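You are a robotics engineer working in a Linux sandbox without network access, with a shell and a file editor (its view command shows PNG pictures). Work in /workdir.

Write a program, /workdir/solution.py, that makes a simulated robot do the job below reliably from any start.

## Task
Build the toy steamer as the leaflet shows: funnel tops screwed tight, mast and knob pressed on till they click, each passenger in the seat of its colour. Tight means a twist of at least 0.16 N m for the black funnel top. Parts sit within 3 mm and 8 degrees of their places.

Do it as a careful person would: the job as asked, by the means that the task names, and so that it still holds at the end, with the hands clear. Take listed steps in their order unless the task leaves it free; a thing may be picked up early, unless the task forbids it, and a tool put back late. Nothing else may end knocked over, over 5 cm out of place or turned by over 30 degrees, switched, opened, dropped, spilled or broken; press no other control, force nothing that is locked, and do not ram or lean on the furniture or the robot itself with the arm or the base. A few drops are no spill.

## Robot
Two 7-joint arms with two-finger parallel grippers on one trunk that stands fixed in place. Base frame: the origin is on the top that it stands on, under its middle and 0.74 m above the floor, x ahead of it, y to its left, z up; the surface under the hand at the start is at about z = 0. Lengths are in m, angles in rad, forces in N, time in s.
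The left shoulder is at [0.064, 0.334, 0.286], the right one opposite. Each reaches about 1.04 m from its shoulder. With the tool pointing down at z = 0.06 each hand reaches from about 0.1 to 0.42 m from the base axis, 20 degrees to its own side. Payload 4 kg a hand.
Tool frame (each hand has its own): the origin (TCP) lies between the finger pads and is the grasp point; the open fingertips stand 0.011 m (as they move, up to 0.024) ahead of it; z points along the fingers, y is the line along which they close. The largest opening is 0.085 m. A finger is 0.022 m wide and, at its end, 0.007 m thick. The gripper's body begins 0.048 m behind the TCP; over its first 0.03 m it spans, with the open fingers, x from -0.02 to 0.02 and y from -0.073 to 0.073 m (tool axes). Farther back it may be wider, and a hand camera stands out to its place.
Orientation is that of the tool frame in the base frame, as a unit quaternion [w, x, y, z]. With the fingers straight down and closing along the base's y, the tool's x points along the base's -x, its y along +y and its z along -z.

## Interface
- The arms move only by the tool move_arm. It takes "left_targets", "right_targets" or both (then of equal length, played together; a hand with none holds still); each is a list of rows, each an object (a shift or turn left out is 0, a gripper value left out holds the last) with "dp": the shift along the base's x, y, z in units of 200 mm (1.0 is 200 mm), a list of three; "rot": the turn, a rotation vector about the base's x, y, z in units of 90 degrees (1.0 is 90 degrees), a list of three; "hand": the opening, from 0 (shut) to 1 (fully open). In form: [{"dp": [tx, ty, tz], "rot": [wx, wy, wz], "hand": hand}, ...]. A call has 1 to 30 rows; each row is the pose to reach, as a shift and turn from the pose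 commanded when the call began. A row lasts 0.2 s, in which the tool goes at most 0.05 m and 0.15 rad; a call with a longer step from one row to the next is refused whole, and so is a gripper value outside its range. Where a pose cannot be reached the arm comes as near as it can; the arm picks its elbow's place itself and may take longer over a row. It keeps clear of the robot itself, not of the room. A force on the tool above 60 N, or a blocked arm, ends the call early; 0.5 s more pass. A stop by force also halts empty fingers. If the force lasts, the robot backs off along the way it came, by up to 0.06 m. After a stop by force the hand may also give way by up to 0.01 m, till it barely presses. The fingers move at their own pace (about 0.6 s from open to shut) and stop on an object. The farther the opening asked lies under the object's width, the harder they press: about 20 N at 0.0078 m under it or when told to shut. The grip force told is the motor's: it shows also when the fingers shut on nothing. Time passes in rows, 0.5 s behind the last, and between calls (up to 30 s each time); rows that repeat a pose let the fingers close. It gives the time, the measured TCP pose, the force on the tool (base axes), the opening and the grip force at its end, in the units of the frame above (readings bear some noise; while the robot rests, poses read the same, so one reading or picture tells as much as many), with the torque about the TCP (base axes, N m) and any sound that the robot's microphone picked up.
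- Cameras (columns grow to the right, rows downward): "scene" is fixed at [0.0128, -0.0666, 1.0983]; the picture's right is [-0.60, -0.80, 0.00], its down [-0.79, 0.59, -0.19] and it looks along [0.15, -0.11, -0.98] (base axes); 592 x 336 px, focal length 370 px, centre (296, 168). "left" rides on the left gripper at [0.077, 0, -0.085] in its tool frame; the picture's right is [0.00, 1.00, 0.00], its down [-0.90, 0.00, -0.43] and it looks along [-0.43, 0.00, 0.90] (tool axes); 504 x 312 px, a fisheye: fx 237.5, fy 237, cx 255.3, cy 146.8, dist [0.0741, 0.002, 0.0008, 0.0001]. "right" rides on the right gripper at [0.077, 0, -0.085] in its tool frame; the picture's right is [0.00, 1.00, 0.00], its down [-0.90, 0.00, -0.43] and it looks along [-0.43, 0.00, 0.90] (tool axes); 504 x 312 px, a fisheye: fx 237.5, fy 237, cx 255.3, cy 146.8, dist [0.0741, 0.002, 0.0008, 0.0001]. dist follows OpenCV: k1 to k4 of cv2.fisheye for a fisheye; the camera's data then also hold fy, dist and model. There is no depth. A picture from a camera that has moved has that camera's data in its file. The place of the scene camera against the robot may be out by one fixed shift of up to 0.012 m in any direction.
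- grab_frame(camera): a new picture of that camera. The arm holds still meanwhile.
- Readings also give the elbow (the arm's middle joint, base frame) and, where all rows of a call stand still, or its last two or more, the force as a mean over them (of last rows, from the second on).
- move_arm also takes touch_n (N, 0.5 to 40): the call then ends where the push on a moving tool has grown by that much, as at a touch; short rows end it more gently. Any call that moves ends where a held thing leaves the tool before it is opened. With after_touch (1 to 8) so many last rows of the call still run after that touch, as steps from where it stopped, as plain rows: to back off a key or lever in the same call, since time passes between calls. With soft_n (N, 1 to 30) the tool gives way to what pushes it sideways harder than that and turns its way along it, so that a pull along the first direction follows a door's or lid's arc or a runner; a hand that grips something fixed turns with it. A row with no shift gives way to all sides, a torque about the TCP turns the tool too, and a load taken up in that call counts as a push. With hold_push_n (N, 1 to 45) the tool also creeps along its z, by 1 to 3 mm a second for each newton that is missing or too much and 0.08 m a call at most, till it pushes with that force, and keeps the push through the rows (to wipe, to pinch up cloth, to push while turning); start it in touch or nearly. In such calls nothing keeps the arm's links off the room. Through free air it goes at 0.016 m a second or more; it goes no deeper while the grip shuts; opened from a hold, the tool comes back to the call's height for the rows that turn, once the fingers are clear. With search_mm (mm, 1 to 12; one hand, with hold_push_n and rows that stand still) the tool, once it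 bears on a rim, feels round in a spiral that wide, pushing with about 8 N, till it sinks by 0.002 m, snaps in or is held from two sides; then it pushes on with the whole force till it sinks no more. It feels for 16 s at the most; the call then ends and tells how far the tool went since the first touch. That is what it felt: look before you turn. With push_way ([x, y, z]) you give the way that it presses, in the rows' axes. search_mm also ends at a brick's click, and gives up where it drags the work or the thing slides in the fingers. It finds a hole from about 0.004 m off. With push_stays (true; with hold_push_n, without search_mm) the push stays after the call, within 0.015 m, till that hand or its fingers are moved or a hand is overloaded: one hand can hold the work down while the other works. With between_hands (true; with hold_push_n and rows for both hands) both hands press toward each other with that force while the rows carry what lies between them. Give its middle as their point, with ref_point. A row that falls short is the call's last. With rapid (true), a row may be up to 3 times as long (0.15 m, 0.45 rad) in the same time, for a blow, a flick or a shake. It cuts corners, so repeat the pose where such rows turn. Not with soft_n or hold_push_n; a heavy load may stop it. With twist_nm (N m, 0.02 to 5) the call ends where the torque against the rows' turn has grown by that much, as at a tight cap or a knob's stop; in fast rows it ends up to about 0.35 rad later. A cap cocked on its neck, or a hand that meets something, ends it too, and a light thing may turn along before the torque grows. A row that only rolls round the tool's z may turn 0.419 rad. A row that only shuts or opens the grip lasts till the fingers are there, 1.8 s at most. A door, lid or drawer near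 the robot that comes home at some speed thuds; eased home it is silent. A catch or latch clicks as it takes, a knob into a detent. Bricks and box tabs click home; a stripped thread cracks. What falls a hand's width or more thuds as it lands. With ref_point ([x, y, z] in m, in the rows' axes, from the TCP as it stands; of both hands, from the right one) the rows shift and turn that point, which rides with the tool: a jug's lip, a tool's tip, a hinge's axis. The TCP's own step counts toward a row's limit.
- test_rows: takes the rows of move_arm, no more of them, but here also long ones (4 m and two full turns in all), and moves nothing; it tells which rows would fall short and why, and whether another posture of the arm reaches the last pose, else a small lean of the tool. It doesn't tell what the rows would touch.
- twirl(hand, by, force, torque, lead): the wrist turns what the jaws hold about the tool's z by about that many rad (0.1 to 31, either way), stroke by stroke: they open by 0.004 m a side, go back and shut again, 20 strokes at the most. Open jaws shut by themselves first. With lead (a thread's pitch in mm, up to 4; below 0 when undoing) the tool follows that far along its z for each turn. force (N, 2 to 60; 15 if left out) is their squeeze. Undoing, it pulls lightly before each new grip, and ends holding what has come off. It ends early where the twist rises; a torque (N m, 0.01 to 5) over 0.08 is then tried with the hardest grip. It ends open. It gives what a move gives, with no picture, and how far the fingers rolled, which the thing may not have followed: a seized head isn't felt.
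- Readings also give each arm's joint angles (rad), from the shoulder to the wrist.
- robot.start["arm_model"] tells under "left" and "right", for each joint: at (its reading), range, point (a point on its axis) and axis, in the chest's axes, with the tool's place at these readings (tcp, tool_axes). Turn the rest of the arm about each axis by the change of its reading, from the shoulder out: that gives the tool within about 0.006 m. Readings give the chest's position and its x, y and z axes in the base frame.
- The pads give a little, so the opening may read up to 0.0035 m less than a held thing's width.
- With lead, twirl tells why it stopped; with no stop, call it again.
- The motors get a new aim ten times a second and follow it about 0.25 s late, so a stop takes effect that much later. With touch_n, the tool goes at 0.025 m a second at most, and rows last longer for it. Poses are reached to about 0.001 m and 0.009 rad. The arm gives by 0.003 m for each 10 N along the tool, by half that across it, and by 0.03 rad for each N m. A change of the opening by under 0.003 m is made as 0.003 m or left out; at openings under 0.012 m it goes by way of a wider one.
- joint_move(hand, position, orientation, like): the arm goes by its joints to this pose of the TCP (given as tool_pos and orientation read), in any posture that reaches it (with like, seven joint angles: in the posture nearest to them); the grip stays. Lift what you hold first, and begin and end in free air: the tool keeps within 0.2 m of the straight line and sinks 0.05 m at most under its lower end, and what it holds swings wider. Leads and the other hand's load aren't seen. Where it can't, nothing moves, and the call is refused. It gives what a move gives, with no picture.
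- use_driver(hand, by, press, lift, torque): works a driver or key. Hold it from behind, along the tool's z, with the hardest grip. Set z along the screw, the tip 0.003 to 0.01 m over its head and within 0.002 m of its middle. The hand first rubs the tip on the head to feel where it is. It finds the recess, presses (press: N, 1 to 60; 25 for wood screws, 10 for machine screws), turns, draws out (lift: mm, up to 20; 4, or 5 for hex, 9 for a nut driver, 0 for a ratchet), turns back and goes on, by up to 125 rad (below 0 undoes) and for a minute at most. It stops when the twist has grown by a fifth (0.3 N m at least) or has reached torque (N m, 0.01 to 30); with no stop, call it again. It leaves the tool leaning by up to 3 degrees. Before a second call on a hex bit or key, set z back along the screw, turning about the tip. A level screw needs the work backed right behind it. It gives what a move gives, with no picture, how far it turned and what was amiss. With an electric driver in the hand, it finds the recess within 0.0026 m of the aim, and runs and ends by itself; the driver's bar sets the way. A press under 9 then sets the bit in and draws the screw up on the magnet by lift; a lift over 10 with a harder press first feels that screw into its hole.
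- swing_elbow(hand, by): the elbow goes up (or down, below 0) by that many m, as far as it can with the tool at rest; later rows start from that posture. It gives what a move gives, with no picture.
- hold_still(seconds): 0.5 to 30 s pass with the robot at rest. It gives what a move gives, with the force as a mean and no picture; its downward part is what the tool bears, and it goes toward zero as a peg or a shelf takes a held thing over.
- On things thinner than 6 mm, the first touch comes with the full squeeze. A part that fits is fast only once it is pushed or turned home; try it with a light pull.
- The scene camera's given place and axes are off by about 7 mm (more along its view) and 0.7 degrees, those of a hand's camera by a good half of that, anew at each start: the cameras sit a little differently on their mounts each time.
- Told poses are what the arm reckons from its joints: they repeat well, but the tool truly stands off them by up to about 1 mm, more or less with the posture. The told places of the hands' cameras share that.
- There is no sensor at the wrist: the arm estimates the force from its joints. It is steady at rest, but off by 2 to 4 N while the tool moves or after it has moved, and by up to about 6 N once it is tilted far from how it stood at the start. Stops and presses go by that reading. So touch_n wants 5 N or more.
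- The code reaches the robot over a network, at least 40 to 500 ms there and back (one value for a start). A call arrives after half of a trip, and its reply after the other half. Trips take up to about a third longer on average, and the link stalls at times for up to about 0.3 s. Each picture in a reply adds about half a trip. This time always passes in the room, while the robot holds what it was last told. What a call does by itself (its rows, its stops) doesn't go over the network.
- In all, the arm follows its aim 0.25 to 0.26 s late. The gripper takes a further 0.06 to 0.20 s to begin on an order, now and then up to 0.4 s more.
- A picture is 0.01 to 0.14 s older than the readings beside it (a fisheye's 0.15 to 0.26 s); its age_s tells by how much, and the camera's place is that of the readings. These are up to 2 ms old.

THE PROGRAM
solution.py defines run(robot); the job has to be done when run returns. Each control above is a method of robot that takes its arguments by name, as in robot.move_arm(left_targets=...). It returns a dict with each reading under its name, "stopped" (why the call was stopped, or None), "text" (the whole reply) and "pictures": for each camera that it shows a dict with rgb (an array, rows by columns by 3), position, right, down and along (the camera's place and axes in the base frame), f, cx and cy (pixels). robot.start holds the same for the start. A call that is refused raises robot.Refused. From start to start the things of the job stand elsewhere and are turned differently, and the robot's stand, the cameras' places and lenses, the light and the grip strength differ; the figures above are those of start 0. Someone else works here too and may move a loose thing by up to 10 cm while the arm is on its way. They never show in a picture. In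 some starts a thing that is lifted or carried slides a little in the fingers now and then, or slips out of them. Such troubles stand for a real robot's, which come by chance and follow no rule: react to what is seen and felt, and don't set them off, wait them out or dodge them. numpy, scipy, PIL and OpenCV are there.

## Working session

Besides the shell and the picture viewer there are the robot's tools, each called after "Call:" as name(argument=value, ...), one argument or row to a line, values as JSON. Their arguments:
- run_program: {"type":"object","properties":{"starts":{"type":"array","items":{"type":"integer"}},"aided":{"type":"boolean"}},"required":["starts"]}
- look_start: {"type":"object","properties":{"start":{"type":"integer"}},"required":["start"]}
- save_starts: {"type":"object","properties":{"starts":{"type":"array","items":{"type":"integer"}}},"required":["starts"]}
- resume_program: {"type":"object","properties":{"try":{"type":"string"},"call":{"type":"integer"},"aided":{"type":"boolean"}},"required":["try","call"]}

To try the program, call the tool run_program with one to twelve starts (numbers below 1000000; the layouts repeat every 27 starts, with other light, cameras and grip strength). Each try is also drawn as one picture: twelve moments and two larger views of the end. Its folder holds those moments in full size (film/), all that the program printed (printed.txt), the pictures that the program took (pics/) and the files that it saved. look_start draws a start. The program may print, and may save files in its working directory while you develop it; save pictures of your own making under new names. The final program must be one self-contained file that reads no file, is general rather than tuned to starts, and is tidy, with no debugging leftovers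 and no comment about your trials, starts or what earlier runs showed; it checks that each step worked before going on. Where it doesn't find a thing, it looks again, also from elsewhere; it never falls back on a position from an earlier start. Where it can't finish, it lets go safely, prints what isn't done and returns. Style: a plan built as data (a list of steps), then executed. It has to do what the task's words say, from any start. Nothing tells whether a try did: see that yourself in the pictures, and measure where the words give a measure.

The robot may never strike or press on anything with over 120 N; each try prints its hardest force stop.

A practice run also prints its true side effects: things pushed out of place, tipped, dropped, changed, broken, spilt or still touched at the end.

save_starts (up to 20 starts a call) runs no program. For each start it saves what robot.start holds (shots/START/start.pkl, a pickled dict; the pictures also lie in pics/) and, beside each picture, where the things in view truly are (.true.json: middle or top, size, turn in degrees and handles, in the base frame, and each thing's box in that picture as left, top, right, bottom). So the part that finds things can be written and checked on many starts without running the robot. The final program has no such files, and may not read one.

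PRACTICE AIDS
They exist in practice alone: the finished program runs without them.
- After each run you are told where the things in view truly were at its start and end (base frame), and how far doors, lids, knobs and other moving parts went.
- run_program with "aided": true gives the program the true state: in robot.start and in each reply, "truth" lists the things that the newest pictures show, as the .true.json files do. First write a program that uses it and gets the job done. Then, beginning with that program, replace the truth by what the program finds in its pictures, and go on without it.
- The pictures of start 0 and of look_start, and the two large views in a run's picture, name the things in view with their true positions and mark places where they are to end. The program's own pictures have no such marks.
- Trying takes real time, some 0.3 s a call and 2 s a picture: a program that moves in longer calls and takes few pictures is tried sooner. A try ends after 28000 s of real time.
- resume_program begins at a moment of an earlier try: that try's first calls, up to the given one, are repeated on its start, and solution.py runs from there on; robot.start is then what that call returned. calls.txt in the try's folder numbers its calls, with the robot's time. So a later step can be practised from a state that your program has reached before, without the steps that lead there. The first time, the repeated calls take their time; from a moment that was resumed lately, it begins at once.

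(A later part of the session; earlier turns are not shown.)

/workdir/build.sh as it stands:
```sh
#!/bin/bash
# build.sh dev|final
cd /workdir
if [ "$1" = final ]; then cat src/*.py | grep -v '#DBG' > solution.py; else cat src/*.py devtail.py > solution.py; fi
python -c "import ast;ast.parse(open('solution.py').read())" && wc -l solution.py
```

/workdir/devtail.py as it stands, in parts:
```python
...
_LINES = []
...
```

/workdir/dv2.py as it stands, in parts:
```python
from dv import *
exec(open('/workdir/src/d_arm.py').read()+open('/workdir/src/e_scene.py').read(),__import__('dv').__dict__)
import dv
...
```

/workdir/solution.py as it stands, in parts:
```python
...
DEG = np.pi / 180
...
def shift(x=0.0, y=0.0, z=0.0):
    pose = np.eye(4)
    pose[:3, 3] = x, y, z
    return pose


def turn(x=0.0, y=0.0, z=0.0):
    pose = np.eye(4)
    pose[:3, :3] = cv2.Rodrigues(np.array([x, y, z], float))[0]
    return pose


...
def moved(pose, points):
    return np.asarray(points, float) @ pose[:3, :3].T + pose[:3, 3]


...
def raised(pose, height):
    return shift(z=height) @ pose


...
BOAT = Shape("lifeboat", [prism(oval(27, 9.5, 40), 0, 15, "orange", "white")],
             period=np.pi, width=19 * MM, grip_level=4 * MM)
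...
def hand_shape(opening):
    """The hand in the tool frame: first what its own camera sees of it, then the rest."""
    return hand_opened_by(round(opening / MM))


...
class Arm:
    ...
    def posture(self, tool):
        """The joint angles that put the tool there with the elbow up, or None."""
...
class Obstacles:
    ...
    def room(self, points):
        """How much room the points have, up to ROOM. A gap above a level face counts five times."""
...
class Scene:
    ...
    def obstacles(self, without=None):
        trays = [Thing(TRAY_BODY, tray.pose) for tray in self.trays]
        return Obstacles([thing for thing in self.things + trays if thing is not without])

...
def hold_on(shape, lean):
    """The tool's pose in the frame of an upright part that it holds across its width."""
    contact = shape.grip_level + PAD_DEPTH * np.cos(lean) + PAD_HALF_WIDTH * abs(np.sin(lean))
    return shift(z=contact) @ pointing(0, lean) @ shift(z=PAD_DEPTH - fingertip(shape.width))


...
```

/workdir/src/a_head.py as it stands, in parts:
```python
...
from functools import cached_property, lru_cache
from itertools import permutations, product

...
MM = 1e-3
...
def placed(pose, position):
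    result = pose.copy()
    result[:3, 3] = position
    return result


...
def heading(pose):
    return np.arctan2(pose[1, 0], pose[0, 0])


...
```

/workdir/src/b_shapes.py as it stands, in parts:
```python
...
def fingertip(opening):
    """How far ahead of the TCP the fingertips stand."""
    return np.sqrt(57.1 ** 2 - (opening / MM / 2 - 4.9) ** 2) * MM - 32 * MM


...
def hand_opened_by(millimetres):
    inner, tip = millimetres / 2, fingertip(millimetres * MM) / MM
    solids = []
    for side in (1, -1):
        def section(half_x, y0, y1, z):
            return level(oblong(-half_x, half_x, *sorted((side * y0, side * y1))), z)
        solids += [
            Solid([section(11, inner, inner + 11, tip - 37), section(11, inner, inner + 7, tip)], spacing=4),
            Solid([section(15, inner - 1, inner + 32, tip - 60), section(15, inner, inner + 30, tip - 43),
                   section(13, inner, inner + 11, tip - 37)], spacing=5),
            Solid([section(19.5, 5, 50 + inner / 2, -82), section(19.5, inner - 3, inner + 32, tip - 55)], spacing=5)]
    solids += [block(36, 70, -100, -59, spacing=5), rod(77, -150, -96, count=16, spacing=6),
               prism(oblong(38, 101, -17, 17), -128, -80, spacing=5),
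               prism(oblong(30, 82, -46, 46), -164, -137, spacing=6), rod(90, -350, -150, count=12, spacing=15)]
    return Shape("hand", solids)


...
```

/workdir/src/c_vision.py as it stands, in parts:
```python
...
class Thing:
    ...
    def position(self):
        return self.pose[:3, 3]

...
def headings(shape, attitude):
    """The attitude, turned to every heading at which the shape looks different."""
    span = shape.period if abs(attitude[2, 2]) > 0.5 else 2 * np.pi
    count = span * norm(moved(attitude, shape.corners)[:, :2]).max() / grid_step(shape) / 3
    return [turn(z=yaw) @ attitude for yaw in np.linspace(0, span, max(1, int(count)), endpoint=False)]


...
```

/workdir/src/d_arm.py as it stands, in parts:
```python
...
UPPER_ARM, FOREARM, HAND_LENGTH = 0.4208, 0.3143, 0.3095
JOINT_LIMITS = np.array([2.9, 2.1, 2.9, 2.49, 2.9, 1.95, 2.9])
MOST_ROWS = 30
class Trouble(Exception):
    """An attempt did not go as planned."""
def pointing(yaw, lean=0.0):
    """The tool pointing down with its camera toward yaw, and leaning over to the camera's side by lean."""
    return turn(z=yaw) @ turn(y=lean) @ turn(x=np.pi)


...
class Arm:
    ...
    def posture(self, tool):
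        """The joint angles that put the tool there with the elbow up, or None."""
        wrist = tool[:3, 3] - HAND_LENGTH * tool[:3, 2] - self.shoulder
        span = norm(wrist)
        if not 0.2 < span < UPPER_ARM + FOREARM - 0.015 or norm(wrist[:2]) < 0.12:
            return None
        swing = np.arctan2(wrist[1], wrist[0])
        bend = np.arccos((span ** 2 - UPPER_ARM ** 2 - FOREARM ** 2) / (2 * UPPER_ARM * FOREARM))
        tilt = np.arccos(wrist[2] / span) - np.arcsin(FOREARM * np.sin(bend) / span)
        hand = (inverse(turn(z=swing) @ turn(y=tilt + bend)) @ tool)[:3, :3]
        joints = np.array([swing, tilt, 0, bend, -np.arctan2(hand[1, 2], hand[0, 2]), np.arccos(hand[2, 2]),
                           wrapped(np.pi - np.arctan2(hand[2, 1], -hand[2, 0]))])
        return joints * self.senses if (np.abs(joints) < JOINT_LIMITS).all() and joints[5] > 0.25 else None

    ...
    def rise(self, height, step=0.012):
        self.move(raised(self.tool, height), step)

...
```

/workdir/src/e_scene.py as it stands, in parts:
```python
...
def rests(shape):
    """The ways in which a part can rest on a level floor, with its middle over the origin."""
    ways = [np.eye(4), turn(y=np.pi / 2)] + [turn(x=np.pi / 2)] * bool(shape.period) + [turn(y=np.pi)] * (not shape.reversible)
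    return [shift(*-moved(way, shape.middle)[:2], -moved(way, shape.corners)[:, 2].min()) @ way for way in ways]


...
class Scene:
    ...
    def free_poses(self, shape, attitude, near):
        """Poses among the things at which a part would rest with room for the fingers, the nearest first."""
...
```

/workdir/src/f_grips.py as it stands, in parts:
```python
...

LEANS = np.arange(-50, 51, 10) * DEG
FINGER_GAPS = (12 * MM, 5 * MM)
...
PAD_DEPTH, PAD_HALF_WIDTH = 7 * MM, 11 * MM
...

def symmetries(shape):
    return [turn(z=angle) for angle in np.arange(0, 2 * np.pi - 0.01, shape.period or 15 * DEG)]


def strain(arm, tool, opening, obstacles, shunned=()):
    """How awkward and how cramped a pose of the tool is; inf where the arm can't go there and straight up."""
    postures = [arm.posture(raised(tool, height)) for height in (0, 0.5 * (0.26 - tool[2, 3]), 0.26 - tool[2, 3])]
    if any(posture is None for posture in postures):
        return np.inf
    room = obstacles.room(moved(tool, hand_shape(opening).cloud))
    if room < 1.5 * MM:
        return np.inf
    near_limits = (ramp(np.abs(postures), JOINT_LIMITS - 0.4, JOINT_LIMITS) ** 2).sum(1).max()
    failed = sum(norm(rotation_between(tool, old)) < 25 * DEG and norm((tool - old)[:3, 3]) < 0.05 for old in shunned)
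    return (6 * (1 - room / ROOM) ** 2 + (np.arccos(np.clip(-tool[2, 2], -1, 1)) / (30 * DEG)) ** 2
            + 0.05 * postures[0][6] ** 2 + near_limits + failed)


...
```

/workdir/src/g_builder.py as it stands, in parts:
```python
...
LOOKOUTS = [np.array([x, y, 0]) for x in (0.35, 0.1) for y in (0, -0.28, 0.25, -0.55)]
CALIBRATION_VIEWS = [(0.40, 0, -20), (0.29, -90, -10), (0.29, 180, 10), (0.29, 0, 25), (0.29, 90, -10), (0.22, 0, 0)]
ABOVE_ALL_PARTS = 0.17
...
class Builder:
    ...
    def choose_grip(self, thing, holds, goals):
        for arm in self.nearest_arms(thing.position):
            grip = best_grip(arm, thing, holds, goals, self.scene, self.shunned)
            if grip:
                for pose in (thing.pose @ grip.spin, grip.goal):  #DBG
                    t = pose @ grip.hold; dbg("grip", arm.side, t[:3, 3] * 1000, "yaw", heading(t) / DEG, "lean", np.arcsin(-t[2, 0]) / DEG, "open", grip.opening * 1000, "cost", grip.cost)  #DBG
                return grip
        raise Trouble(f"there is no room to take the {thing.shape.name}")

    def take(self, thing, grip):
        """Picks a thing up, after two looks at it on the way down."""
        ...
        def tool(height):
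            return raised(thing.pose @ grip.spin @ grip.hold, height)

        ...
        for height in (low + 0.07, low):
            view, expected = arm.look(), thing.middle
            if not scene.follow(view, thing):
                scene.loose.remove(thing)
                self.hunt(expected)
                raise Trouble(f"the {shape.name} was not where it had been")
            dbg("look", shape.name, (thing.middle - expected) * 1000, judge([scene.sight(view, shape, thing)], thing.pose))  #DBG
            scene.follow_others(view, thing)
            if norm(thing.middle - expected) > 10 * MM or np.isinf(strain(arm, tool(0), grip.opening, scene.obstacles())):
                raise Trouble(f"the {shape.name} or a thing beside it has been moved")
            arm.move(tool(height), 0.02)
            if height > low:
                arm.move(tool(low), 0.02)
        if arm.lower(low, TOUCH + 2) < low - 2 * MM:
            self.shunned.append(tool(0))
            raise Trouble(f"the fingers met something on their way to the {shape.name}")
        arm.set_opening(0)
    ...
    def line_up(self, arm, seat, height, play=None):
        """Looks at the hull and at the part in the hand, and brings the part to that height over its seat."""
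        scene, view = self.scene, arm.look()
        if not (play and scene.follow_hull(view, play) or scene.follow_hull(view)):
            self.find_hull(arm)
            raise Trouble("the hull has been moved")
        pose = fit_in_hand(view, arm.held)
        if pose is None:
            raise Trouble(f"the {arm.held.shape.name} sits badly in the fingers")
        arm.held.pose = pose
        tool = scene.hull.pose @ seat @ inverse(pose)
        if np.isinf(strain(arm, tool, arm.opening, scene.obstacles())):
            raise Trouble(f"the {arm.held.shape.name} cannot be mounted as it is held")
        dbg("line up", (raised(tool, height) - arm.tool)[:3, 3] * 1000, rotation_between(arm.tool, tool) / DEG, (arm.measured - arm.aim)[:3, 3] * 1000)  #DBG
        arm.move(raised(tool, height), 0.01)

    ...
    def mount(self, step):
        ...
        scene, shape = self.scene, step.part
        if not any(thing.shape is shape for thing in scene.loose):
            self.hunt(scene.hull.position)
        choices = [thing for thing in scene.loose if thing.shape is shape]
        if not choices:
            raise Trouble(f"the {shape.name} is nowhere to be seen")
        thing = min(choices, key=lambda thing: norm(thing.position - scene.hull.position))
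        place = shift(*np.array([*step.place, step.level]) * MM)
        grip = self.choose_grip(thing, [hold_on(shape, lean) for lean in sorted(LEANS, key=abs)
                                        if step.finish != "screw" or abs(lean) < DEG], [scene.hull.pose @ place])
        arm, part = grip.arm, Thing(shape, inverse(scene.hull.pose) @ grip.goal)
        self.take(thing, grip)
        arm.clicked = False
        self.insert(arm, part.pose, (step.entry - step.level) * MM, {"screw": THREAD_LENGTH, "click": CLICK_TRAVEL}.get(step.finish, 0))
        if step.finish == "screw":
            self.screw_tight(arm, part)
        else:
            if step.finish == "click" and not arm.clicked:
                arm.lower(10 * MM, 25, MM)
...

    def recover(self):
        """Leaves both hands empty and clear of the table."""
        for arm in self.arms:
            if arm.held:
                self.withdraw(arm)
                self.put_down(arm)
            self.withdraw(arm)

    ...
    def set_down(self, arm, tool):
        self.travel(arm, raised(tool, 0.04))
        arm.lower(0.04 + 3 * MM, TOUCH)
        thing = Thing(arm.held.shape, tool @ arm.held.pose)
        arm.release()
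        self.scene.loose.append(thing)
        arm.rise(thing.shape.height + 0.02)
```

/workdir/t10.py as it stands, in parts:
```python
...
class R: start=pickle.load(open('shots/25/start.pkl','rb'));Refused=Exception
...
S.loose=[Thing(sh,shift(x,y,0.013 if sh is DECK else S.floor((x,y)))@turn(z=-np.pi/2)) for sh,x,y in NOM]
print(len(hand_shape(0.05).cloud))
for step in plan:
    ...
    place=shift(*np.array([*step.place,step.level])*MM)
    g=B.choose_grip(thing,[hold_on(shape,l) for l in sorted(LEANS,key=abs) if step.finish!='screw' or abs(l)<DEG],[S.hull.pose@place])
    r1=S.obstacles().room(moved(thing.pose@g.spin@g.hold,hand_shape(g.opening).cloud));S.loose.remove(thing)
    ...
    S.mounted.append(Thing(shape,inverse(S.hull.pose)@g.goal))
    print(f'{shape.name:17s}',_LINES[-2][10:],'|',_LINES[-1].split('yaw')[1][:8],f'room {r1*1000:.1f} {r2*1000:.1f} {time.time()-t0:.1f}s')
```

```bash
cd /workdir; tail -25 runs/011_start25/solution.py | cut -c1-260; cat > /tmp/a.py <<'E'
import sys,pickle;sys.argv=['','(.072,.225)']
exec(open('t10.py').read().split('for step in plan')[0])
print(R.start['arm_model']['left']['range'])
A=B.arms[0];np.set_printoptions(precision=2)
for yaw in (-90,90):
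  for l in (0,10,-10,20,-20):
    t=shift(.292,.207,.005)@turn(z=yaw*DEG)@hold_on(BOAT,l*DEG);u=shift(.256,-.132,.04)@turn(z=yaw*DEG)@hold_on(BOAT,l*DEG)
    print(yaw,l,A.posture(t),A.posture(raised(t,.22)) is not None,S.obstacles().room(moved(t,hand_shape(.043).cloud))*1000,A.posture(u) is not None,S.obstacles().room(moved(u,hand_shape(.027).cloud))*1000)
E
python /tmp/a.py
```

```text
    if dz>0.002 and search:
        r=A.r.move_arm(**{A.h+'_targets':[{}]*3},hold_push_n=8,search_mm=3,push_way=[0,0,-1]);show(r);A.sync(r)
        print('   after search',np.round((A.p-tcp)*1000,1))
    A.snap('seat_'+name)
    if release: leave(A,name,w,safe)
    return tcp
def leave(A,name,w,safe):
    A.go(A.p,A.R,hand=(w+0.008)/0.085)
    A.go(A.p+[0,0,0.05],A.R,step=0.02);A.snap('done_'+name)
    A.go([A.p[0],A.p[1],safe],A.R)
def brief(A,r):
    h=A.h;print('     pos',r[h+'_tool_pos'],'q',r[h+'_orientation'],'F',r[h+'_ft_force'],'T',r[h+'_wrist_torque'],'w',r[h+'_grip_width'],r[h+'_gripper_force'],r[h+'_joint angles'])
def run(robot):
    L=Arm(robot,'left');R=Arm(robot,'right')
    try:
        R.go([0.33,-0.45,0.25],ori(180))
        o=pick(R,'blue',(0.23,-0.567),0.005,0.018,0.014,180,safe=0.24);R.go([0.36,-0.4,0.24]);R.go([0.36,-0.05,0.24]);place(R,'blue',o,(-101,42),0.040,0.047,0.018,180,safe=0.24)
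        R.go([0.36,-0.45,0.24])
        o=pick(R,'yellow',(0.23,-0.423),0.005,0.018,0.014,180,20,safe=0.24);R.go([0.36,-0.4,0.24]);place(R,'yellow',o,(63,42),0.040,0.047,0.018,180,20,safe=0.24)
        R.go([0.36,-0.45,0.26],ori(180))
        for yaw,pitch,t,d in ((180,0,[0.297,-0.15,0.06],0.28),(90,0,[0.297,-0.15,0.06],0.3),(90,25,[0.297,-0.22,0.1],0.25),(180,30,[0.297,-0.15,0.08],0.26),(270,0,[0.297,-0.15,0.06],0.3),(270,25,[0.297,-0.1,0.08],0.28)):
            if yaw==270: R.go([0.36,-0.15,0.27],ori(180))
            R.look('final',t,d,yaw,pitch)
    finally:
        dump()
3990
[[-3.05433, 3.05433], [-2.19911, 2.19911], [-3.05433, 3.05433], [0.03491, 2.53073], [-3.05433, 3.05433], [-2.04204, 2.04204], [-3.05433, 3.05433]]
-90 0 None True 12.0 True 5.571411078709593
-90 10 [ 0.66  0.55 -0.    2.35  0.39  0.37  0.54] True 12.0 True -2.554781802861894
-90 -10 None True 12.0 True -2.554781803318862
-90 20 [ 0.79  0.62 -0.    2.24  0.45  0.58  0.36] True 12.0 True -4.104551263990314
-90 -20 None True 12.0 True -4.104551263990286
90 0 None True 12.0 True 5.5714110787095645
90 10 None True 12.0 True -3.7405002345418104
90 -10 [ 0.66  0.55 -0.    2.35  0.39  0.37 -2.6 ] True 12.0 True -3.7405002340849536
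90 20 None True 12.0 True -4.104551263990286
90 -20 [ 0.79  0.62 -0.    2.24  0.45  0.58 -2.78] True 12.0 True -4.104551263990314
```

```bash
cd /workdir; python - <<'E'
p='src/d_arm.py';s=open(p).read()
s=s.replace("2.49, 2.9","2.51, 2.9").replace("joints[5] > 0.25","joints[5] > 0.1")
open(p,'w').write(s)
p='src/f_grips.py';s=open(p).read()
s=s.replace("LEANS = np.arange(-50, 51, 10) * DEG","LEANS = np.array([0, 5, -5, 10, -10, 20, -20, 30, -30, 40, -40, 50, -50]) * DEG")
s=s.replace("JOINT_LIMITS - 0.4","JOINT_LIMITS - 0.15")
s=s.replace("if room < 1.5 * MM:","if room < least_room:")
s=s.replace("def strain(arm, tool, opening, obstacles, shunned=()):","def strain(arm, tool, opening, obstacles, shunned=(), least_room=2.5 * MM):")
s=s.replace("+ 0.05 * postures[0][6] ** 2 + near_limits + failed)","+ 0.05 * postures[0][6] ** 2 + np.ptp(postures, axis=0)[4] ** 2 + near_limits + failed)")
open(p,'w').write(s)
p='src/g_builder.py';s=open(p).read()
s=s.replace("np.isinf(strain(arm, tool(0), grip.opening, scene.obstacles()))","np.isinf(strain(arm, tool(0), grip.opening, scene.obstacles(), (), MM))")
s=s.replace("np.isinf(strain(arm, tool, arm.opening, scene.obstacles()))","np.isinf(strain(arm, tool, arm.opening, scene.obstacles(), (), MM))")
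s=s.replace('''                return grip
        raise Trouble(f"there is no room to take the {thing.shape.name}")
''','''                return grip
        return None
''')
s=s.replace('''        grip = self.choose_grip(thing, [hold_on(shape, lean) for lean in sorted(LEANS, key=abs)
                                        if step.finish != "screw" or abs(lean) < DEG], [scene.hull.pose @ place])
''','''        holds = [hold_on(shape, lean) for lean in (LEANS[:1] if step.finish == "screw" else LEANS)]
        for _ in range(4):
            grip = thing.pose[2, 2] > 0.9 and self.choose_grip(thing, holds, [scene.hull.pose @ place])
            if grip:
                break
            thing = self.rearrange(thing)
        else:
            raise Trouble(f"there is no way to take the {shape.name} to its place")
''')
s=s.replace('''    def recover(self):''','''    def rearrange(self, thing):
        """Puts a thing where both arms reach it, and a quarter turn nearer to upright if it is not; gives it there."""
        shape = thing.shape
        between_arms = np.array([0.42, self.scene.hull.position[1] / 2, 0])
        rest = rests(shape)[1 if thing.pose[2, 2] < -0.5 else 0]
        holds = [hold_on(shape, lean) for lean in LEANS] if thing.pose[2, 2] > 0.9 else tilting_holds(shape)
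        for pose in islice(self.scene.free_poses(shape, rest, between_arms), 0, 60, 20):
            goals = [pose @ turn(z=heading(self.scene.hull.pose))] if rest[2, 2] > 0.9 else [placed(spun, pose[:3, 3] - rest[:3, 3] + spun[:3, 3]) for spun in headings(shape, rest)]
            grip = self.choose_grip(thing, holds, goals)
            if grip:
                self.take(thing, grip)
                return self.set_down(grip.arm, grip.goal @ grip.hold)
        raise Trouble(f"there is no room to take the {shape.name}")

    def recover(self):''')
s=s.replace('''        arm.rise(thing.shape.height + 0.02)
''','''        arm.rise(thing.shape.height + 0.02)
        return thing
''')
open(p,'w').write(s)
p='src/f_grips.py';s=open(p).read()
s=s.replace('''def symmetries(shape):''','''def tilting_holds(shape):
    """Slanting holds across a part's width, by which it can be given a quarter turn."""
    return [shift(x=aside * MM, z=shape.height / 2 + up * MM) @ pointing(0, lean * DEG) @ shift(z=PAD_DEPTH - fingertip(shape.width))
            for lean, aside, up in product((45, -45, 135, -135), (0, 6, -6), (0, 6, -6))]


def symmetries(shape):''')
open(p,'w').write(s)
p='src/a_head.py';s=open(p).read()
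s=s.replace("import permutations","import islice, permutations")
open(p,'w').write(s)
E
./build.sh dev; python - <<'E'
s=open('/workdir/t10.py').read()
s=s.replace("for l in sorted(LEANS,key=abs) if","for l in LEANS if").replace("    r1=S","    if not g: print(shape.name,'NONE');S.loose.remove(thing);continue\n    r1=S")
s=s.replace("print(len(hand","dy,hx,hy=eval(sys.argv[2])\nfor t in S.loose+S.trays+[S.hull,S.fixtures[-1]]: t.pose=shift(0,dy)@t.pose\nS.hull.pose=shift(hx,hy)@S.hull.pose\n#")
s=s.replace("_LINES[-2][10:]","_LINES[-2][10:].replace('.00','').split('[')[0],_LINES[-2].split(']')[1].replace('.00','')")
open('/workdir/t10.py','w').write(s)
E
python t10.py "(.002,.228)" "0,0,0"; python t10.py "(.083,.201)" "-0.05,-0.025,-0.01" | cut -c1-100 | awk '!/lean -?0 /'; python t10.py "(.153,.308)" "0.05,0.025,0.01" | cut -c1-100| awk '!/lean -?0 /'
```

```text
1649 solution.py
lifeboat          left   yaw -90 lean -0 open 43 cost 1.77 |  -90.00  room 12.0 5.6 0.1s
lifeboat          left   yaw -90 lean -0 open 43 cost 2.14 |  -90.00  room 12.0 5.6 0.0s
saloon            left   yaw -90 lean -0 open 78 cost 0.97 |  -90.00  room 12.0 7.4 0.1s
upper deck        left   yaw -90 lean -0 open 82 cost 1.58 |  -90.00  room 12.0 6.0 0.1s
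cabin             left   yaw -90 lean 5 open 66 cost 1.08 |  -90.00  room 12.0 11.2 0.0s
wheelhouse        right   yaw 90 lean 5 open 66 cost 0.23 |  90.00 l room 12.0 12.0 0.1s
funnel            left   yaw -45 lean 10 open 54 cost 0.41 |  -60.00  room 12.0 12.0 0.2s
funnel            left   yaw -135 lean 30 open 54 cost 2.18 |  15.00 l room 12.0 12.0 0.1s
funnel band       right   yaw -60 lean 5 open 54 cost 0.11 |  30.00 l room 12.0 12.0 0.3s
funnel band       right   yaw -60 lean -0 open 54 cost 0.03 |  45.00 l room 12.0 12.0 0.3s
funnel top        right   yaw -15 lean -0 open 54 cost 0 |  30.00 l room 12.0 12.0 0.1s
funnel top        right   yaw -45 lean -0 open 54 cost 0.11 |  45.00 l room 10.4 12.0 0.1s
lifebuoy          left   yaw 30 lean 20 open 57 cost 1.54 |  75.00 l room 10.6 10.4 0.4s
mast              right   yaw -45 lean 5 open 40 cost 0.20 |  15.00 l room 10.1 12.0 0.4s
basket            right   yaw -60 lean -0 open 51 cost 0.01 |  15.00 l room 12.0 12.0 0.4s
knob              right   yaw -45 lean -0 open 45 cost 0.20 |  15.00 l room 11.0 10.0 0.4s
blue passenger    right   yaw -90 lean 5 open 42 cost 2.10 |  15.00 l room 12.0 5.0 0.5s
purple passenger  right   yaw 0 lean 10 open 42 cost 2.64 |  165.00  room 12.0 4.7 0.4s
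yellow passenger  right   yaw 0 lean 10 open 42 cost 3.31 |  -15.00  room 12.0 4.7 0.3s
green passenger NONE
cabin             left   yaw -90 lean 5 open 66 cost 0.40 |  -90.00  room 12.0 11.2 0.0s
wheelhouse        right   yaw 90 lean 10 open 66 cost 0.89 |  90.00 l room 12.0 11.9 0.1s
funnel            left   yaw -45 lean 5 open 54 cost 0.13 |  -75.00  room 12.0 12.0 0.3s
funnel            left   yaw -75 lean 20 open 54 cost 0.92 |  -120.00 room 12.0 11.9 0.1s
lifebuoy          left   yaw 30 lean 20 open 57 cost 1.54 |  75.00 l room 10.6 10.4 0.4s
mast              right   yaw -30 lean 10 open 40 cost 0.24 |  0.00 le room 11.3 12.0 0.4s
basket            right   yaw -45 lean 5 open 51 cost 0.07 |  0.00 le room 11.7 12.0 0.4s
blue passenger    right   yaw -90 lean 5 open 42 cost 2.10 |  15.00 l room 12.0 5.0 0.5s
purple passenger  right   yaw -90 lean 5 open 42 cost 2.28 |  165.00  room 12.0 5.0 0.4s
yellow passenger  right   yaw 0 lean 10 open 42 cost 2.67 |  -15.00  room 12.0 4.7 0.3s
green passenger NONE
cabin             left   yaw 90 lean 20 open 66 cost 2.24 |  90.00 l room 12.0 11.7 0.0s
funnel            left   yaw -30 lean 20 open 54 cost 0.90 |  -30.00  room 12.0 11.8 0.2s
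funnel            left   yaw 15 lean 30 open 54 cost 2.63 |  15.00 l room 11.1 12.0 0.1s
funnel band       right   yaw -60 lean 10 open 54 cost 0.28 |  45.00 l room 12.0 12.0 0.3s
lifebuoy          left   yaw 30 lean 20 open 57 cost 1.57 |  75.00 l room 10.6 10.4 0.3s
knob              right   yaw -15 lean 5 open 45 cost 0.24 |  30.00 l room 11.1 10.1 0.3s
blue passenger    right   yaw -90 lean 5 open 42 cost 2.21 |  15.00 l room 12.0 5.0 0.4s
purple passenger  right   yaw 0 lean 10 open 42 cost 3.12 |  165.00  room 12.0 4.7 0.3s
yellow passenger  right   yaw 0 lean 20 open 42 cost 3.51 |  -15.00  room 12.0 4.1 0.2s
green passenger   right   yaw 0 lean -5 open 42 cost 2.97 |  15.00 l room 12.0 4.0 0.5s
```

```bash
cd /workdir; sed -i 's/prism(oblong(38, 101, -17, 17), -128, -80, spacing=5)/prism(oblong(38, 101, -17, 17), -128, -75, spacing=5)/' src/b_shapes.py; ./build.sh dev
```

```text
1649 solution.py
```

Call:
run_program(
  starts=[25,3],
  aided=true,
)

```text
start 25: the program ran to its end; ended at 271 s after 113 calls; force stops 0; side effects: none; picture: runs/013_start25/film.png
truly, at the start (base frame, m): toy steamer hull middle [0.3, -0.15, 0.069], turned -90.0 degrees; orange lifeboat middle [0.292, 0.207, 0.013], turned -90.0 degrees; orange lifeboat middle [0.292, 0.124, 0.013], turned -90.0 degrees; white saloon block middle [0.455, 0.195, 0.02], turned -90.0 degrees; blue upper deck middle [0.37, 0.195, 0.017], turned -90.0 degrees; tall wheelhouse middle [0.452, -0.423, 0.032], turned -90.0 degrees; low yellow cabin middle [0.292, 0.277, 0.019], turned -90.0 degrees; red funnel middle [0.225, 0.267, 0.022], turned -90.0 degrees; white funnel band middle [0.378, -0.423, 0.011], turned -90.0 degrees; red funnel middle [0.225,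 0.195, 0.022], turned -90.0 degrees; white funnel band middle [0.304, -0.423, 0.011], turned -90.0 degrees; green lookout basket middle [0.378, -0.567, 0.013], turned -90.0 degrees; green peg passenger middle [0.304, -0.567, 0.03], turned -90.0 degrees; yellow peg passenger middle [0.23, -0.423, 0.03], turned -90.0 degrees; purple peg passenger middle [0.23, -0.495, 0.03], turned -90.0 degrees; blue peg passenger middle [0.23, -0.567, 0.03], turned -90.0 degrees
truly, at the end (base frame, m): toy steamer hull middle [0.3, -0.15, 0.069], turned -90.0 degrees; orange lifeboat middle [0.292, 0.207, 0.013], turned -90.0 degrees; orange lifeboat middle [0.292, 0.124, 0.013], turned -90.0 degrees; white saloon block middle [0.455, 0.195, 0.02], turned -90.0 degrees; blue upper deck middle [0.37, 0.195, 0.017], turned -90.0 degrees; tall wheelhouse middle [0.452, -0.423, 0.032], turned -90.0 degrees; low yellow cabin middle [0.292, 0.277, 0.019], turned -90.0 degrees; red funnel middle [0.225, 0.267, 0.022], turned -90.0 degrees; white funnel band middle [0.378, -0.423, 0.011], turned -90.0 degrees; red funnel middle [0.225, 0.195, 0.022], turned -90.0 degrees; white funnel band middle [0.304, -0.423, 0.011], turned -90.0 degrees; green lookout basket middle [0.378, -0.567, 0.013], turned -90.0 degrees; green peg passenger middle [0.304, -0.567, 0.03], turned -90.0 degrees; yellow peg passenger middle [0.23, -0.423, 0.03], turned -90.0 degrees; purple peg passenger middle [0.23, -0.495, 0.03], turned -90.0 degrees; blue peg passenger middle [0.23, -0.567, 0.03], turned -90.0 degrees
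Trouble: the left arm cannot look there.
Trouble: the left arm cannot look there.
Trouble: the left arm cannot look there.
Trouble: the left arm cannot look there.
Trouble: the left arm cannot look there.
Trouble: the left arm cannot look there.
Not mounted: lifeboat, lifeboat, saloon, upper deck, cabin, wheelhouse, funnel, funnel, funnel band, funnel band, funnel top, funnel top, lifebuoy, mast, basket, knob, blue passenger, purple passenger, yellow passenger, green passenger
114 calls, 288 s, cpu 9 s

start 3: the program ran to its end; ended at 297 s after 110 calls; force stops 0; side effects: none; picture: runs/013_start3/film.png
truly, at the start (base frame, m): toy steamer hull middle [0.3, -0.2, 0.069], turned -90.0 degrees; orange lifeboat middle [0.292, 0.157, 0.013], turned -90.0 degrees; orange lifeboat middle [0.292, 0.074, 0.013], turned -90.0 degrees; white saloon block middle [0.455, 0.145, 0.02], turned -90.0 degrees; blue upper deck middle [0.37, 0.145, 0.017], turned -90.0 degrees; tall wheelhouse middle [0.452, -0.473, 0.032], turned -90.0 degrees; low yellow cabin middle [0.292, 0.227, 0.019], turned -90.0 degrees; red funnel middle [0.099, 0.221, 0.017], turned -153.0 degrees; white funnel band middle [0.378, -0.473, 0.011], turned -90.0 degrees; red funnel middle [0.225, 0.145, 0.022], turned -90.0 degrees; white funnel band middle [0.304, -0.473, 0.011], turned -90.0 degrees; green lookout basket middle [0.378, -0.617, 0.013], turned -90.0 degrees; green peg passenger middle [0.304, -0.617, 0.03], turned -90.0 degrees; yellow peg passenger middle [0.23, -0.473, 0.03], turned -90.0 degrees; purple peg passenger middle [0.23, -0.545, 0.03], turned -90.0 degrees; blue peg passenger middle [0.23, -0.617, 0.03], turned -90.0 degrees
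truly, at the end (base frame, m): toy steamer hull middle [0.3, -0.2, 0.069], turned -90.0 degrees; orange lifeboat middle [0.292, 0.157, 0.013], turned -90.0 degrees; orange lifeboat middle [0.292, 0.074, 0.013], turned -90.0 degrees; white saloon block middle [0.455, 0.145, 0.02], turned -90.0 degrees; blue upper deck middle [0.37, 0.145, 0.017], turned -90.0 degrees; tall wheelhouse middle [0.452, -0.473, 0.032], turned -90.0 degrees; low yellow cabin middle [0.292, 0.227, 0.019], turned -90.0 degrees; red funnel middle [0.099, 0.221, 0.017], turned -153.0 degrees; white funnel band middle [0.378, -0.473, 0.011], turned -90.0 degrees; red funnel middle [0.225, 0.145, 0.022], turned -90.0 degrees; white funnel band middle [0.304, -0.473, 0.011], turned -90.0 degrees; green lookout basket middle [0.378, -0.617, 0.013], turned -90.0 degrees; green peg passenger middle [0.304, -0.617, 0.03], turned -90.0 degrees; yellow peg passenger middle [0.23, -0.473, 0.03], turned -90.0 degrees; purple peg passenger middle [0.23, -0.545, 0.03], turned -90.0 degrees; blue peg passenger middle [0.23, -0.617, 0.03], turned -90.0 degrees
Trouble: the left arm cannot look there.
Trouble: the left arm cannot look there.
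Trouble: the left arm cannot look there.
Trouble: the left arm cannot look there.
Trouble: the left arm cannot look there.
Trouble: the left arm cannot look there.
Not mounted: lifeboat, lifeboat, saloon, upper deck, cabin, wheelhouse, funnel, funnel, funnel band, funnel band, funnel top, funnel top, lifebuoy, mast, basket, knob, blue passenger, purple passenger, yellow passenger, green passenger
111 calls, 308 s, cpu 8 s
```

```bash
cd /workdir; head -12 runs/013_start25/dbg.txt; head -22 runs/013_start25/calls.txt | tr '\n' ';'; sed -i 's/(0.22, 0, 0)\]/(0.24, 0, 0)]/' src/g_builder.py; ./build.sh dev
```

```text
   0 cross right 0.25 [ 0.29 -0.6   0.3 ]
   1 cross left 0.30 [0.34 0.   0.3 ]
   4 cross left 0.30 [ 0.25 -0.15  0.33]
   7 cross left 0.23 [ 0.31 -0.13  0.23]
  10 cross left 0.23 [ 0.26 -0.15  0.23]
  13 cross left 0.21 [ 0.4  -0.15  0.21]
  16 cross left 0.21 [ 0.31 -0.17  0.23]
  19 TROUBLE the left arm cannot look there
  19 cross left 0.23 [ 0.3  -0.15  0.3 ]
  22 cross left 0.30 [ 0.25 -0.15  0.33]
  25 cross left 0.23 [ 0.31 -0.13  0.23]
  28 cross left 0.23 [ 0.26 -0.15  0.23]
1 7.6 s joint_move;2 18.3 s joint_move;3 19.3 s hold_still;4 19.4 s grab_frame;5 22.6 s joint_move;6 23.7 s hold_still;7 23.7 s grab_frame;8 30.4 s joint_move;9 31.5 s hold_still;10 31.5 s grab_frame;11 35.7 s joint_move;12 36.8 s hold_still;13 36.8 s grab_frame;14 45.1 s joint_move;15 46.1 s hold_still;16 46.2 s grab_frame;17 52.4 s joint_move;18 53.5 s hold_still;19 53.5 s grab_frame;20 58.6 s joint_move;21 59.6 s hold_still;22 59.7 s grab_frame;1649 solution.py
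```

Call:
run_program(
  starts=[25],
  aided=true,
)

```text
start 25: the program ran to its end; ended at 532 s after 297 calls; force stops 0; side effects: none; picture: runs/014_start25/film.png
truly, at the start (base frame, m): toy steamer hull middle [0.3, -0.15, 0.069], turned -90.0 degrees; orange lifeboat middle [0.292, 0.207, 0.013], turned -90.0 degrees; orange lifeboat middle [0.292, 0.124, 0.013], turned -90.0 degrees; white saloon block middle [0.455, 0.195, 0.02], turned -90.0 degrees; blue upper deck middle [0.37, 0.195, 0.017], turned -90.0 degrees; tall wheelhouse middle [0.452, -0.423, 0.032], turned -90.0 degrees; low yellow cabin middle [0.292, 0.277, 0.019], turned -90.0 degrees; red funnel middle [0.225, 0.267, 0.022], turned -90.0 degrees; white funnel band middle [0.378, -0.423, 0.011], turned -90.0 degrees; red funnel middle [0.225, 0.195, 0.022], turned -90.0 degrees; white funnel band middle [0.304, -0.423, 0.011], turned -90.0 degrees; green lookout basket middle [0.378, -0.567, 0.013], turned -90.0 degrees; green peg passenger middle [0.304, -0.567, 0.03], turned -90.0 degrees; yellow peg passenger middle [0.23, -0.423, 0.03], turned -90.0 degrees; purple peg passenger middle [0.23, -0.495, 0.03], turned -90.0 degrees; blue peg passenger middle [0.23, -0.567, 0.03], turned -90.0 degrees
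truly, at the end (base frame, m): toy steamer hull middle [0.3, -0.155, 0.069], turned -90.0 degrees; orange lifeboat middle [0.256, -0.137, 0.048], turned -90.0 degrees; orange lifeboat middle [0.344, -0.136, 0.048], turned -90.0 degrees; white saloon block middle [0.3, -0.138, 0.055], turned -90.0 degrees; blue upper deck middle [0.299, -0.137, 0.083], turned -90.0 degrees; tall wheelhouse middle [0.452, -0.423, 0.032], turned -90.0 degrees; low yellow cabin middle [0.42, -0.054, 0.014], turned -60.0 degrees; red funnel middle [0.225, 0.267, 0.022], turned -90.0 degrees; white funnel band middle [0.378, -0.423, 0.011], turned -90.0 degrees; red funnel middle [0.225, 0.195, 0.022], turned -90.0 degrees; white funnel band middle [0.304, -0.423, 0.011], turned -90.0 degrees; green lookout basket middle [0.378, -0.567, 0.013], turned -90.0 degrees; green peg passenger middle [0.304, -0.567, 0.03], turned -90.0 degrees; yellow peg passenger middle [0.23, -0.423, 0.03], turned -90.0 degrees; purple peg passenger middle [0.23, -0.495, 0.03], turned -90.0 degrees; blue peg passenger middle [0.23, -0.567, 0.03], turned -90.0 degrees
Trouble: the cabin sits badly in the fingers.
Trouble: the cabin sits badly in the fingers.
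Trouble: the cabin or a thing beside it has been moved.
Trouble: the cabin sits badly in the fingers.
Trouble: the cabin or a thing beside it has been moved.
Trouble: the cabin sits badly in the fingers.
Not mounted: cabin, wheelhouse, funnel, funnel, funnel band, funnel band, funnel top, funnel top, lifebuoy, mast, basket, knob, blue passenger, purple passenger, yellow passenger, green passenger
298 calls, 720 s, cpu 41 s
```

```bash
cd /workdir; grep -v " cross \| seen " runs/014_start25/dbg.txt | cut -c1-170 | head -120
```

```text
  22 calibrated left [1.49 3.04 0.69] [-3.66 -1.72  5.6 ] [ 300.82 -149.6 ] -90.12 [0.95 0.91 0.9  0.89 0.91 0.91]
  47 calibrated right [-3.95  1.66 -9.81] [ 0.65 -2.06  0.49] [ 300.2  -149.21] -90.05 [0.97 0.93 0.88 0.9  0.9  0.91]
  53 survey {'blue': (-101, 42), 'purple': (-101, -42), 'yellow': (63, 42), 'green': (63, -42)} [array([342.19, 195.07,   0.  ]), array([ 340.67, -494.06,    0.  ]), arra
  53 ===== lifeboat (-18, 44)
  53 grip left [292.41 124.26  33.91] yaw -89.27 lean -0.00 open 43.00 cost 1.77
  53 grip left [ 344.22 -131.25   68.91] yaw -90.05 lean -0.00 open 43.00 cost 1.77
  58 look lifeboat [-0.04 -0.09  0.  ] [1.00 e0.95 c1.00]
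  58 follow cabin [-0.19 -0.87  0.  ] [1.00 e0.90 c0.19]
  62 look lifeboat [ 0.27 -0.27  0.  ] [1.00 e0.92 c1.00]
  65 shut 18.70 [ 0.3   0.39 -0.  ]
  71 hull [ 0.55 -0.41  0.  ] -0.07 [0.41 e0.88 c0.92]
  71 in hand steady [ 0.26 -0.17 -0.02] [-0.    0.05 -0.  ] [1.00 e0.85 c1.00]
  71 in hand slid [-0.31 -0.17 -1.45] [-0.    2.56  0.03] [1.00 e0.90 c1.00]
  71 line up [ 1.04 -0.33  0.08] [-0.05  0.   -0.07] [-0.08 -0.36  0.3 ]
  75 hull [-0.22  0.14  0.  ] 0.01 [0.42 e0.83 c0.83]
  75 in hand steady [ 0.14 -0.07 -0.02] [-0.    0.06  0.02] [1.00 e0.87 c1.00]
  75 in hand slid [-1.1  -0.   -2.26] [0.01 3.14 0.13] [1.00 e0.92 c1.00]
  75 line up [ 0.04  0.41 -0.08] [-0.06  0.   -0.01] [ 0.17 -0.13  0.11]
  77 lowered -1.50 [ 0.13 -0.25  1.39]
  81 hull [0.2  0.23 0.  ] -0.01 [0.60 e0.87 c0.90]
  81 standing [ 0.23 -0.02 -0.49] [0.77 e0.99 c1.00]
  81 ===== lifeboat (-18, -44)
  81 grip left [292.87 206.82  33.91] yaw -90.23 lean -0.00 open 43.00 cost 2.12
  81 grip left [ 256.77 -131.16   68.91] yaw -90.11 lean -0.00 open 43.00 cost 2.12
  87 look lifeboat [-0.3  -0.13  0.  ] [1.00 e0.96 c1.00]
  91 look lifeboat [-0.3  -0.07  0.  ] [1.00 e0.94 c1.00]
  91 follow cabin [0.09 0.06 0.  ] [1.00 e0.82 c0.25]
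  94 shut 18.70 [-0.43  0.17  0.2 ]
 101 hull [-0.05 -0.3   0.  ] -0.03 [0.33 e0.98 c1.00]
 101 in hand steady [ 0.12 -0.11 -0.04] [-0.    0.03 -0.02] [1.00 e0.85 c1.00]
 101 in hand slid [-1.22 -0.12 -2.57] [0.   3.13 0.02] [1.00 e0.93 c1.00]
 101 line up [-0.18 -0.47  2.33] [-3.13  0.01 -0.05] [ 0.07  0.15 -0.2 ]
 105 hull [-0.1   0.79  0.  ] -0.07 [0.34 e0.83 c0.75]
 105 in hand steady [-0.    0.02 -0.01] [-0.   -0.02  0.06] [1.00 e0.92 c1.00]
 105 in hand slid [-0.08  0.03 -0.18] [-0.   -0.05  0.07] [1.00 e0.92 c1.00]
 105 line up [0.   0.82 0.17] [ 0.02 -0.   -0.13] [-0.05 -0.28  0.08]
 107 lowered -1.50 [-0.05  0.01  0.01]
 111 hull [-0.01  0.11  0.  ] -0.04 [0.57 e0.86 c0.83]
 111 standing [ 0.11 -0.06 -1.67] [0.75 e0.89 c1.00]
 111 ===== saloon (-18, 0)
 111 grip left [453.5  194.29  45.03] yaw -90.35 lean -0.00 open 78.00 cost 0.97
 111 grip left [ 300.65 -130.64   79.65] yaw -90.25 lean -0.00 open 78.00 cost 0.97
 117 look saloon [1.62 0.67 0.  ] [1.00 e0.97 c0.94]
 121 look saloon [ 0.38 -0.01  0.  ] [1.00 e0.97 c0.92]
 124 shut 54.10 [0.09 0.   0.42]
 128 hull [-0.14 -2.12  0.  ] 0.11 [0.23 e0.89 c0.99]
 128 in hand steady [ 0.48  1.42 -0.03] [-0.    0.15 -0.01] [1.00 e0.50 c0.95]
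 128 in hand slid [-0.3  -0.16 -6.37] [-0.    0.15 -0.02] [1.00 e0.99 c0.88]
 128 line up [ 0.26 -2.33  6.32] [-0.15 -0.    0.12] [ 0.25  0.19 -0.  ]
 132 hull [ 0.14 -0.17  0.  ] 0.06 [0.22 e0.82 c0.99]
 132 in hand steady [-0.06  0.01 -0.  ] [-0.   -0.02  0.01] [1.00 e0.98 c0.88]
 132 in hand slid [-0.06  0.01 -0.  ] [ 0.   -0.03  0.01] [1.00 e0.98 c0.88]
 132 line up [-0.05 -0.14  0.09] [ 0.02 -0.    0.05] [ 0.29  0.03 -0.02]
 134 lowered -1.50 [-0.16  0.47  0.49]
 138 hull [-0.04  1.34  0.  ] -0.05 [0.62 e0.74 c0.67]
 138 standing [-0.02 -0.25 -0.7 ] [0.73 e0.93 c1.00]
 138 ===== upper deck (-18, 0)
 138 grip left [370.35 195.24  28.54] yaw -90.19 lean -0.00 open 82.00 cost 1.58
 138 grip left [ 300.57 -131.6    85.76] yaw -90.14 lean -0.00 open 82.00 cost 1.58
 144 look upper deck [0.13 0.01 0.  ] [1.00 e0.99 c0.97]
 148 look upper deck [-0.09 -0.25  0.  ] [1.00 e0.97 c0.94]
 151 shut 58.10 [ 0.22  0.03 -0.01]
 156 hull [-0.31 -0.8   0.  ] 0.23 [0.22 e0.83 c0.99]
 156 in hand steady [ 1.94  0.65 -0.17] [ 0.   -0.47  0.17] [1.00 e0.47 c0.94]
 156 in hand slid [-0.47 -0.14 -3.11] [ 0.    0.12 -0.05] [1.00 e0.90 c0.94]
 156 line up [-0.44 -1.23  3.03] [-0.12  0.    0.28] [-0.16 -0.07 -0.14]
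 160 hull [0.15 0.11 0.  ] -0.06 [0.21 e0.82 c1.00]
 160 in hand steady [-0.02 -0.01 -0.03] [-0.   -0.09 -0.01] [1.00 e0.90 c0.94]
 160 in hand slid [-0.04 -0.01 -0.05] [-0.   -0.12 -0.01] [1.00 e0.90 c0.94]
 160 line up [0.01 0.14 0.  ] [ 0.09  0.   -0.05] [-0.02 -0.23 -0.26]
 162   >> move_arm None stopped in row 4 (left hand): the force on the tool changed by as much as was asked; the commanded pose now li
 162 lowered 64.54 [ 0.07  0.13 -0.  ]
 165 hull [0.04 0.05 0.  ] -0.11 [0.21 e0.82 c1.00]
 165 in hand steady [-0.04 -0.   -0.01] [-0.   -0.04  0.03] [1.00 e0.88 c0.94]
 165 in hand slid [-0.06  0.   -0.02] [-0.   -0.06  0.02] [1.00 e0.89 c0.94]
 165 line up [ 0.08 -0.01  0.2 ] [ 0.04 -0.   -0.14] [-0.13  0.13  0.4 ]
 167 lowered -1.50 [-0.12  0.34  0.74]
 171 hull [0.36 0.82 0.  ] -0.07 [0.59 e0.77 c0.82]
 171 standing [-0.26 -0.1  -1.15] [0.84 e0.83 c1.00]
 171 ===== cabin (-104, 0)
 171 grip left [292.33 276.56  39.66] yaw -90.49 lean 5.00 open 66.00 cost 1.34
 171 grip left [301.04 -46.79  74.66] yaw -90.15 lean 5.00 open 66.00 cost 1.34
 177 look cabin [ 0.34 -0.51  0.  ] [1.00 e0.90 c0.87]
 181 look cabin [0.07 0.08 0.  ] [1.00 e0.78 c0.83]
 184 shut 42.20 [ 0.17 -0.19  0.21]
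 188 hull [-0.63 -0.17  0.  ] -0.06 [0.36 e0.88 c0.58]
 188 in hand steady [-0.08  0.2  -0.05] [ 0.    0.27 -0.27] [1.00 e0.63 c0.55]
 188 in hand slid [-2.27 -0.26 -3.11] [-0.    0.2  -0.26] [1.00 e0.90 c0.55]
 188 line up [ 0.08 -2.32  3.56] [-0.2  0.   0.2] [ 0.46 -0.16 -0.19]
 192 hull [-0.01 -0.02  0.  ] 0.06 [0.26 e0.77 c0.50]
 192 in hand steady [ 0.05 -0.03  0.01] [-0.   -0.06 -0.11] [1.00 e0.51 c0.28]
 192 in hand slid [-17.25  -0.1    4.63] [  0.   -40.76  -0.01] [1.00 e0.71 c0.10]
 192 TROUBLE the cabin sits badly in the fingers
 198 grip left [420.   -54.06  33.78] yaw -60.00 lean 0.00 open 66.00 cost 0.02
 198 grip left [300.42 -45.6   73.78] yaw -90.15 lean -0.00 open 66.00 cost 0.02
 202 look cabin [ 0.83 -1.94  0.  ] [1.00 e0.85 c1.00]
 206 look cabin [ 0.25 -0.48  0.  ] [1.00 e0.89 c0.91]
 209 shut 41.50 [0.21 0.52 0.14]
 215 hull [0.09 0.31 0.  ] 0.01 [0.37 e0.86 c0.52]
 215 in hand steady [ 0.27  0.28 -0.05] [ 0.    0.29 -0.08] [1.00 e0.71 c0.77]
 215 in hand slid [-1.84 -0.2  -4.  ] [-0.   -0.18 -0.1 ] [1.00 e0.92 c0.80]
 215 line up [ 0.22 -2.03  3.85] [ 0.18 -0.    0.11] [-0.04 -0.46  0.54]
 219 hull [ 0.26 -0.73  0.  ] 0.04 [0.30 e0.78 c0.54]
 219 in hand steady [ 0.06 -0.01  0.02] [ 0.   -0.09 -0.04] [1.00 e0.75 c0.73]
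 219 in hand slid [-2.59  0.13  6.13] [ 0.   29.77  0.01] [1.00 e0.89 c0.58]
 219 line up [-0.02  2.16 -6.1 ] [-29.77   0.07   0.02] [-0.06  0.07  0.19]
 221   >> move_arm None stopped in row 2 (left hand): the force on the tool changed by as much as was asked; the commanded pose now li
 221 lowered 15.50 [-0.33  2.61  0.  ]
 224 hull [-0.19 -0.91  0.  ] -0.03 [0.29 e0.93 c0.50]
 224 in hand steady [ 0.29 -0.09 -0.02] [-0.   -0.06 -0.14] [1.00 e0.77 c0.14]
 224 in hand slid [ 5.96 -0.18 -2.58] [  0.04 -26.34  -0.19] [1.00 e0.83 c0.37]
 224 TROUBLE the cabin sits badly in the fingers
 228   >> move_arm None stopped in row 11 (left hand): the force on the tool changed by as much as was asked; the commanded pose now l
 231 grip left [420.   -54.06  33.78] yaw -150.00 lean -0.00 open 66.00 cost 0.18
 231 grip left [300.56 -46.93  73.78] yaw -90.14 lean -0.00 open 66.00 cost 0.18
 235 follow cabin [27.22 16.47  0.  ] [1.00 e0.94 c0.86]
 235 look cabin [27.22 16.47  0.  ] [1.00 e0.94 c0.86]
 235 TROUBLE the cabin or a thing beside it has been moved
 236 grip left [447.22 -37.59  33.78] yaw -149.61 lean 0.00 open 66.00 cost 0.19
 236 grip left [300.56 -46.93  73.78] yaw -90.14 lean -0.00 open 66.00 cost 0.19
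```

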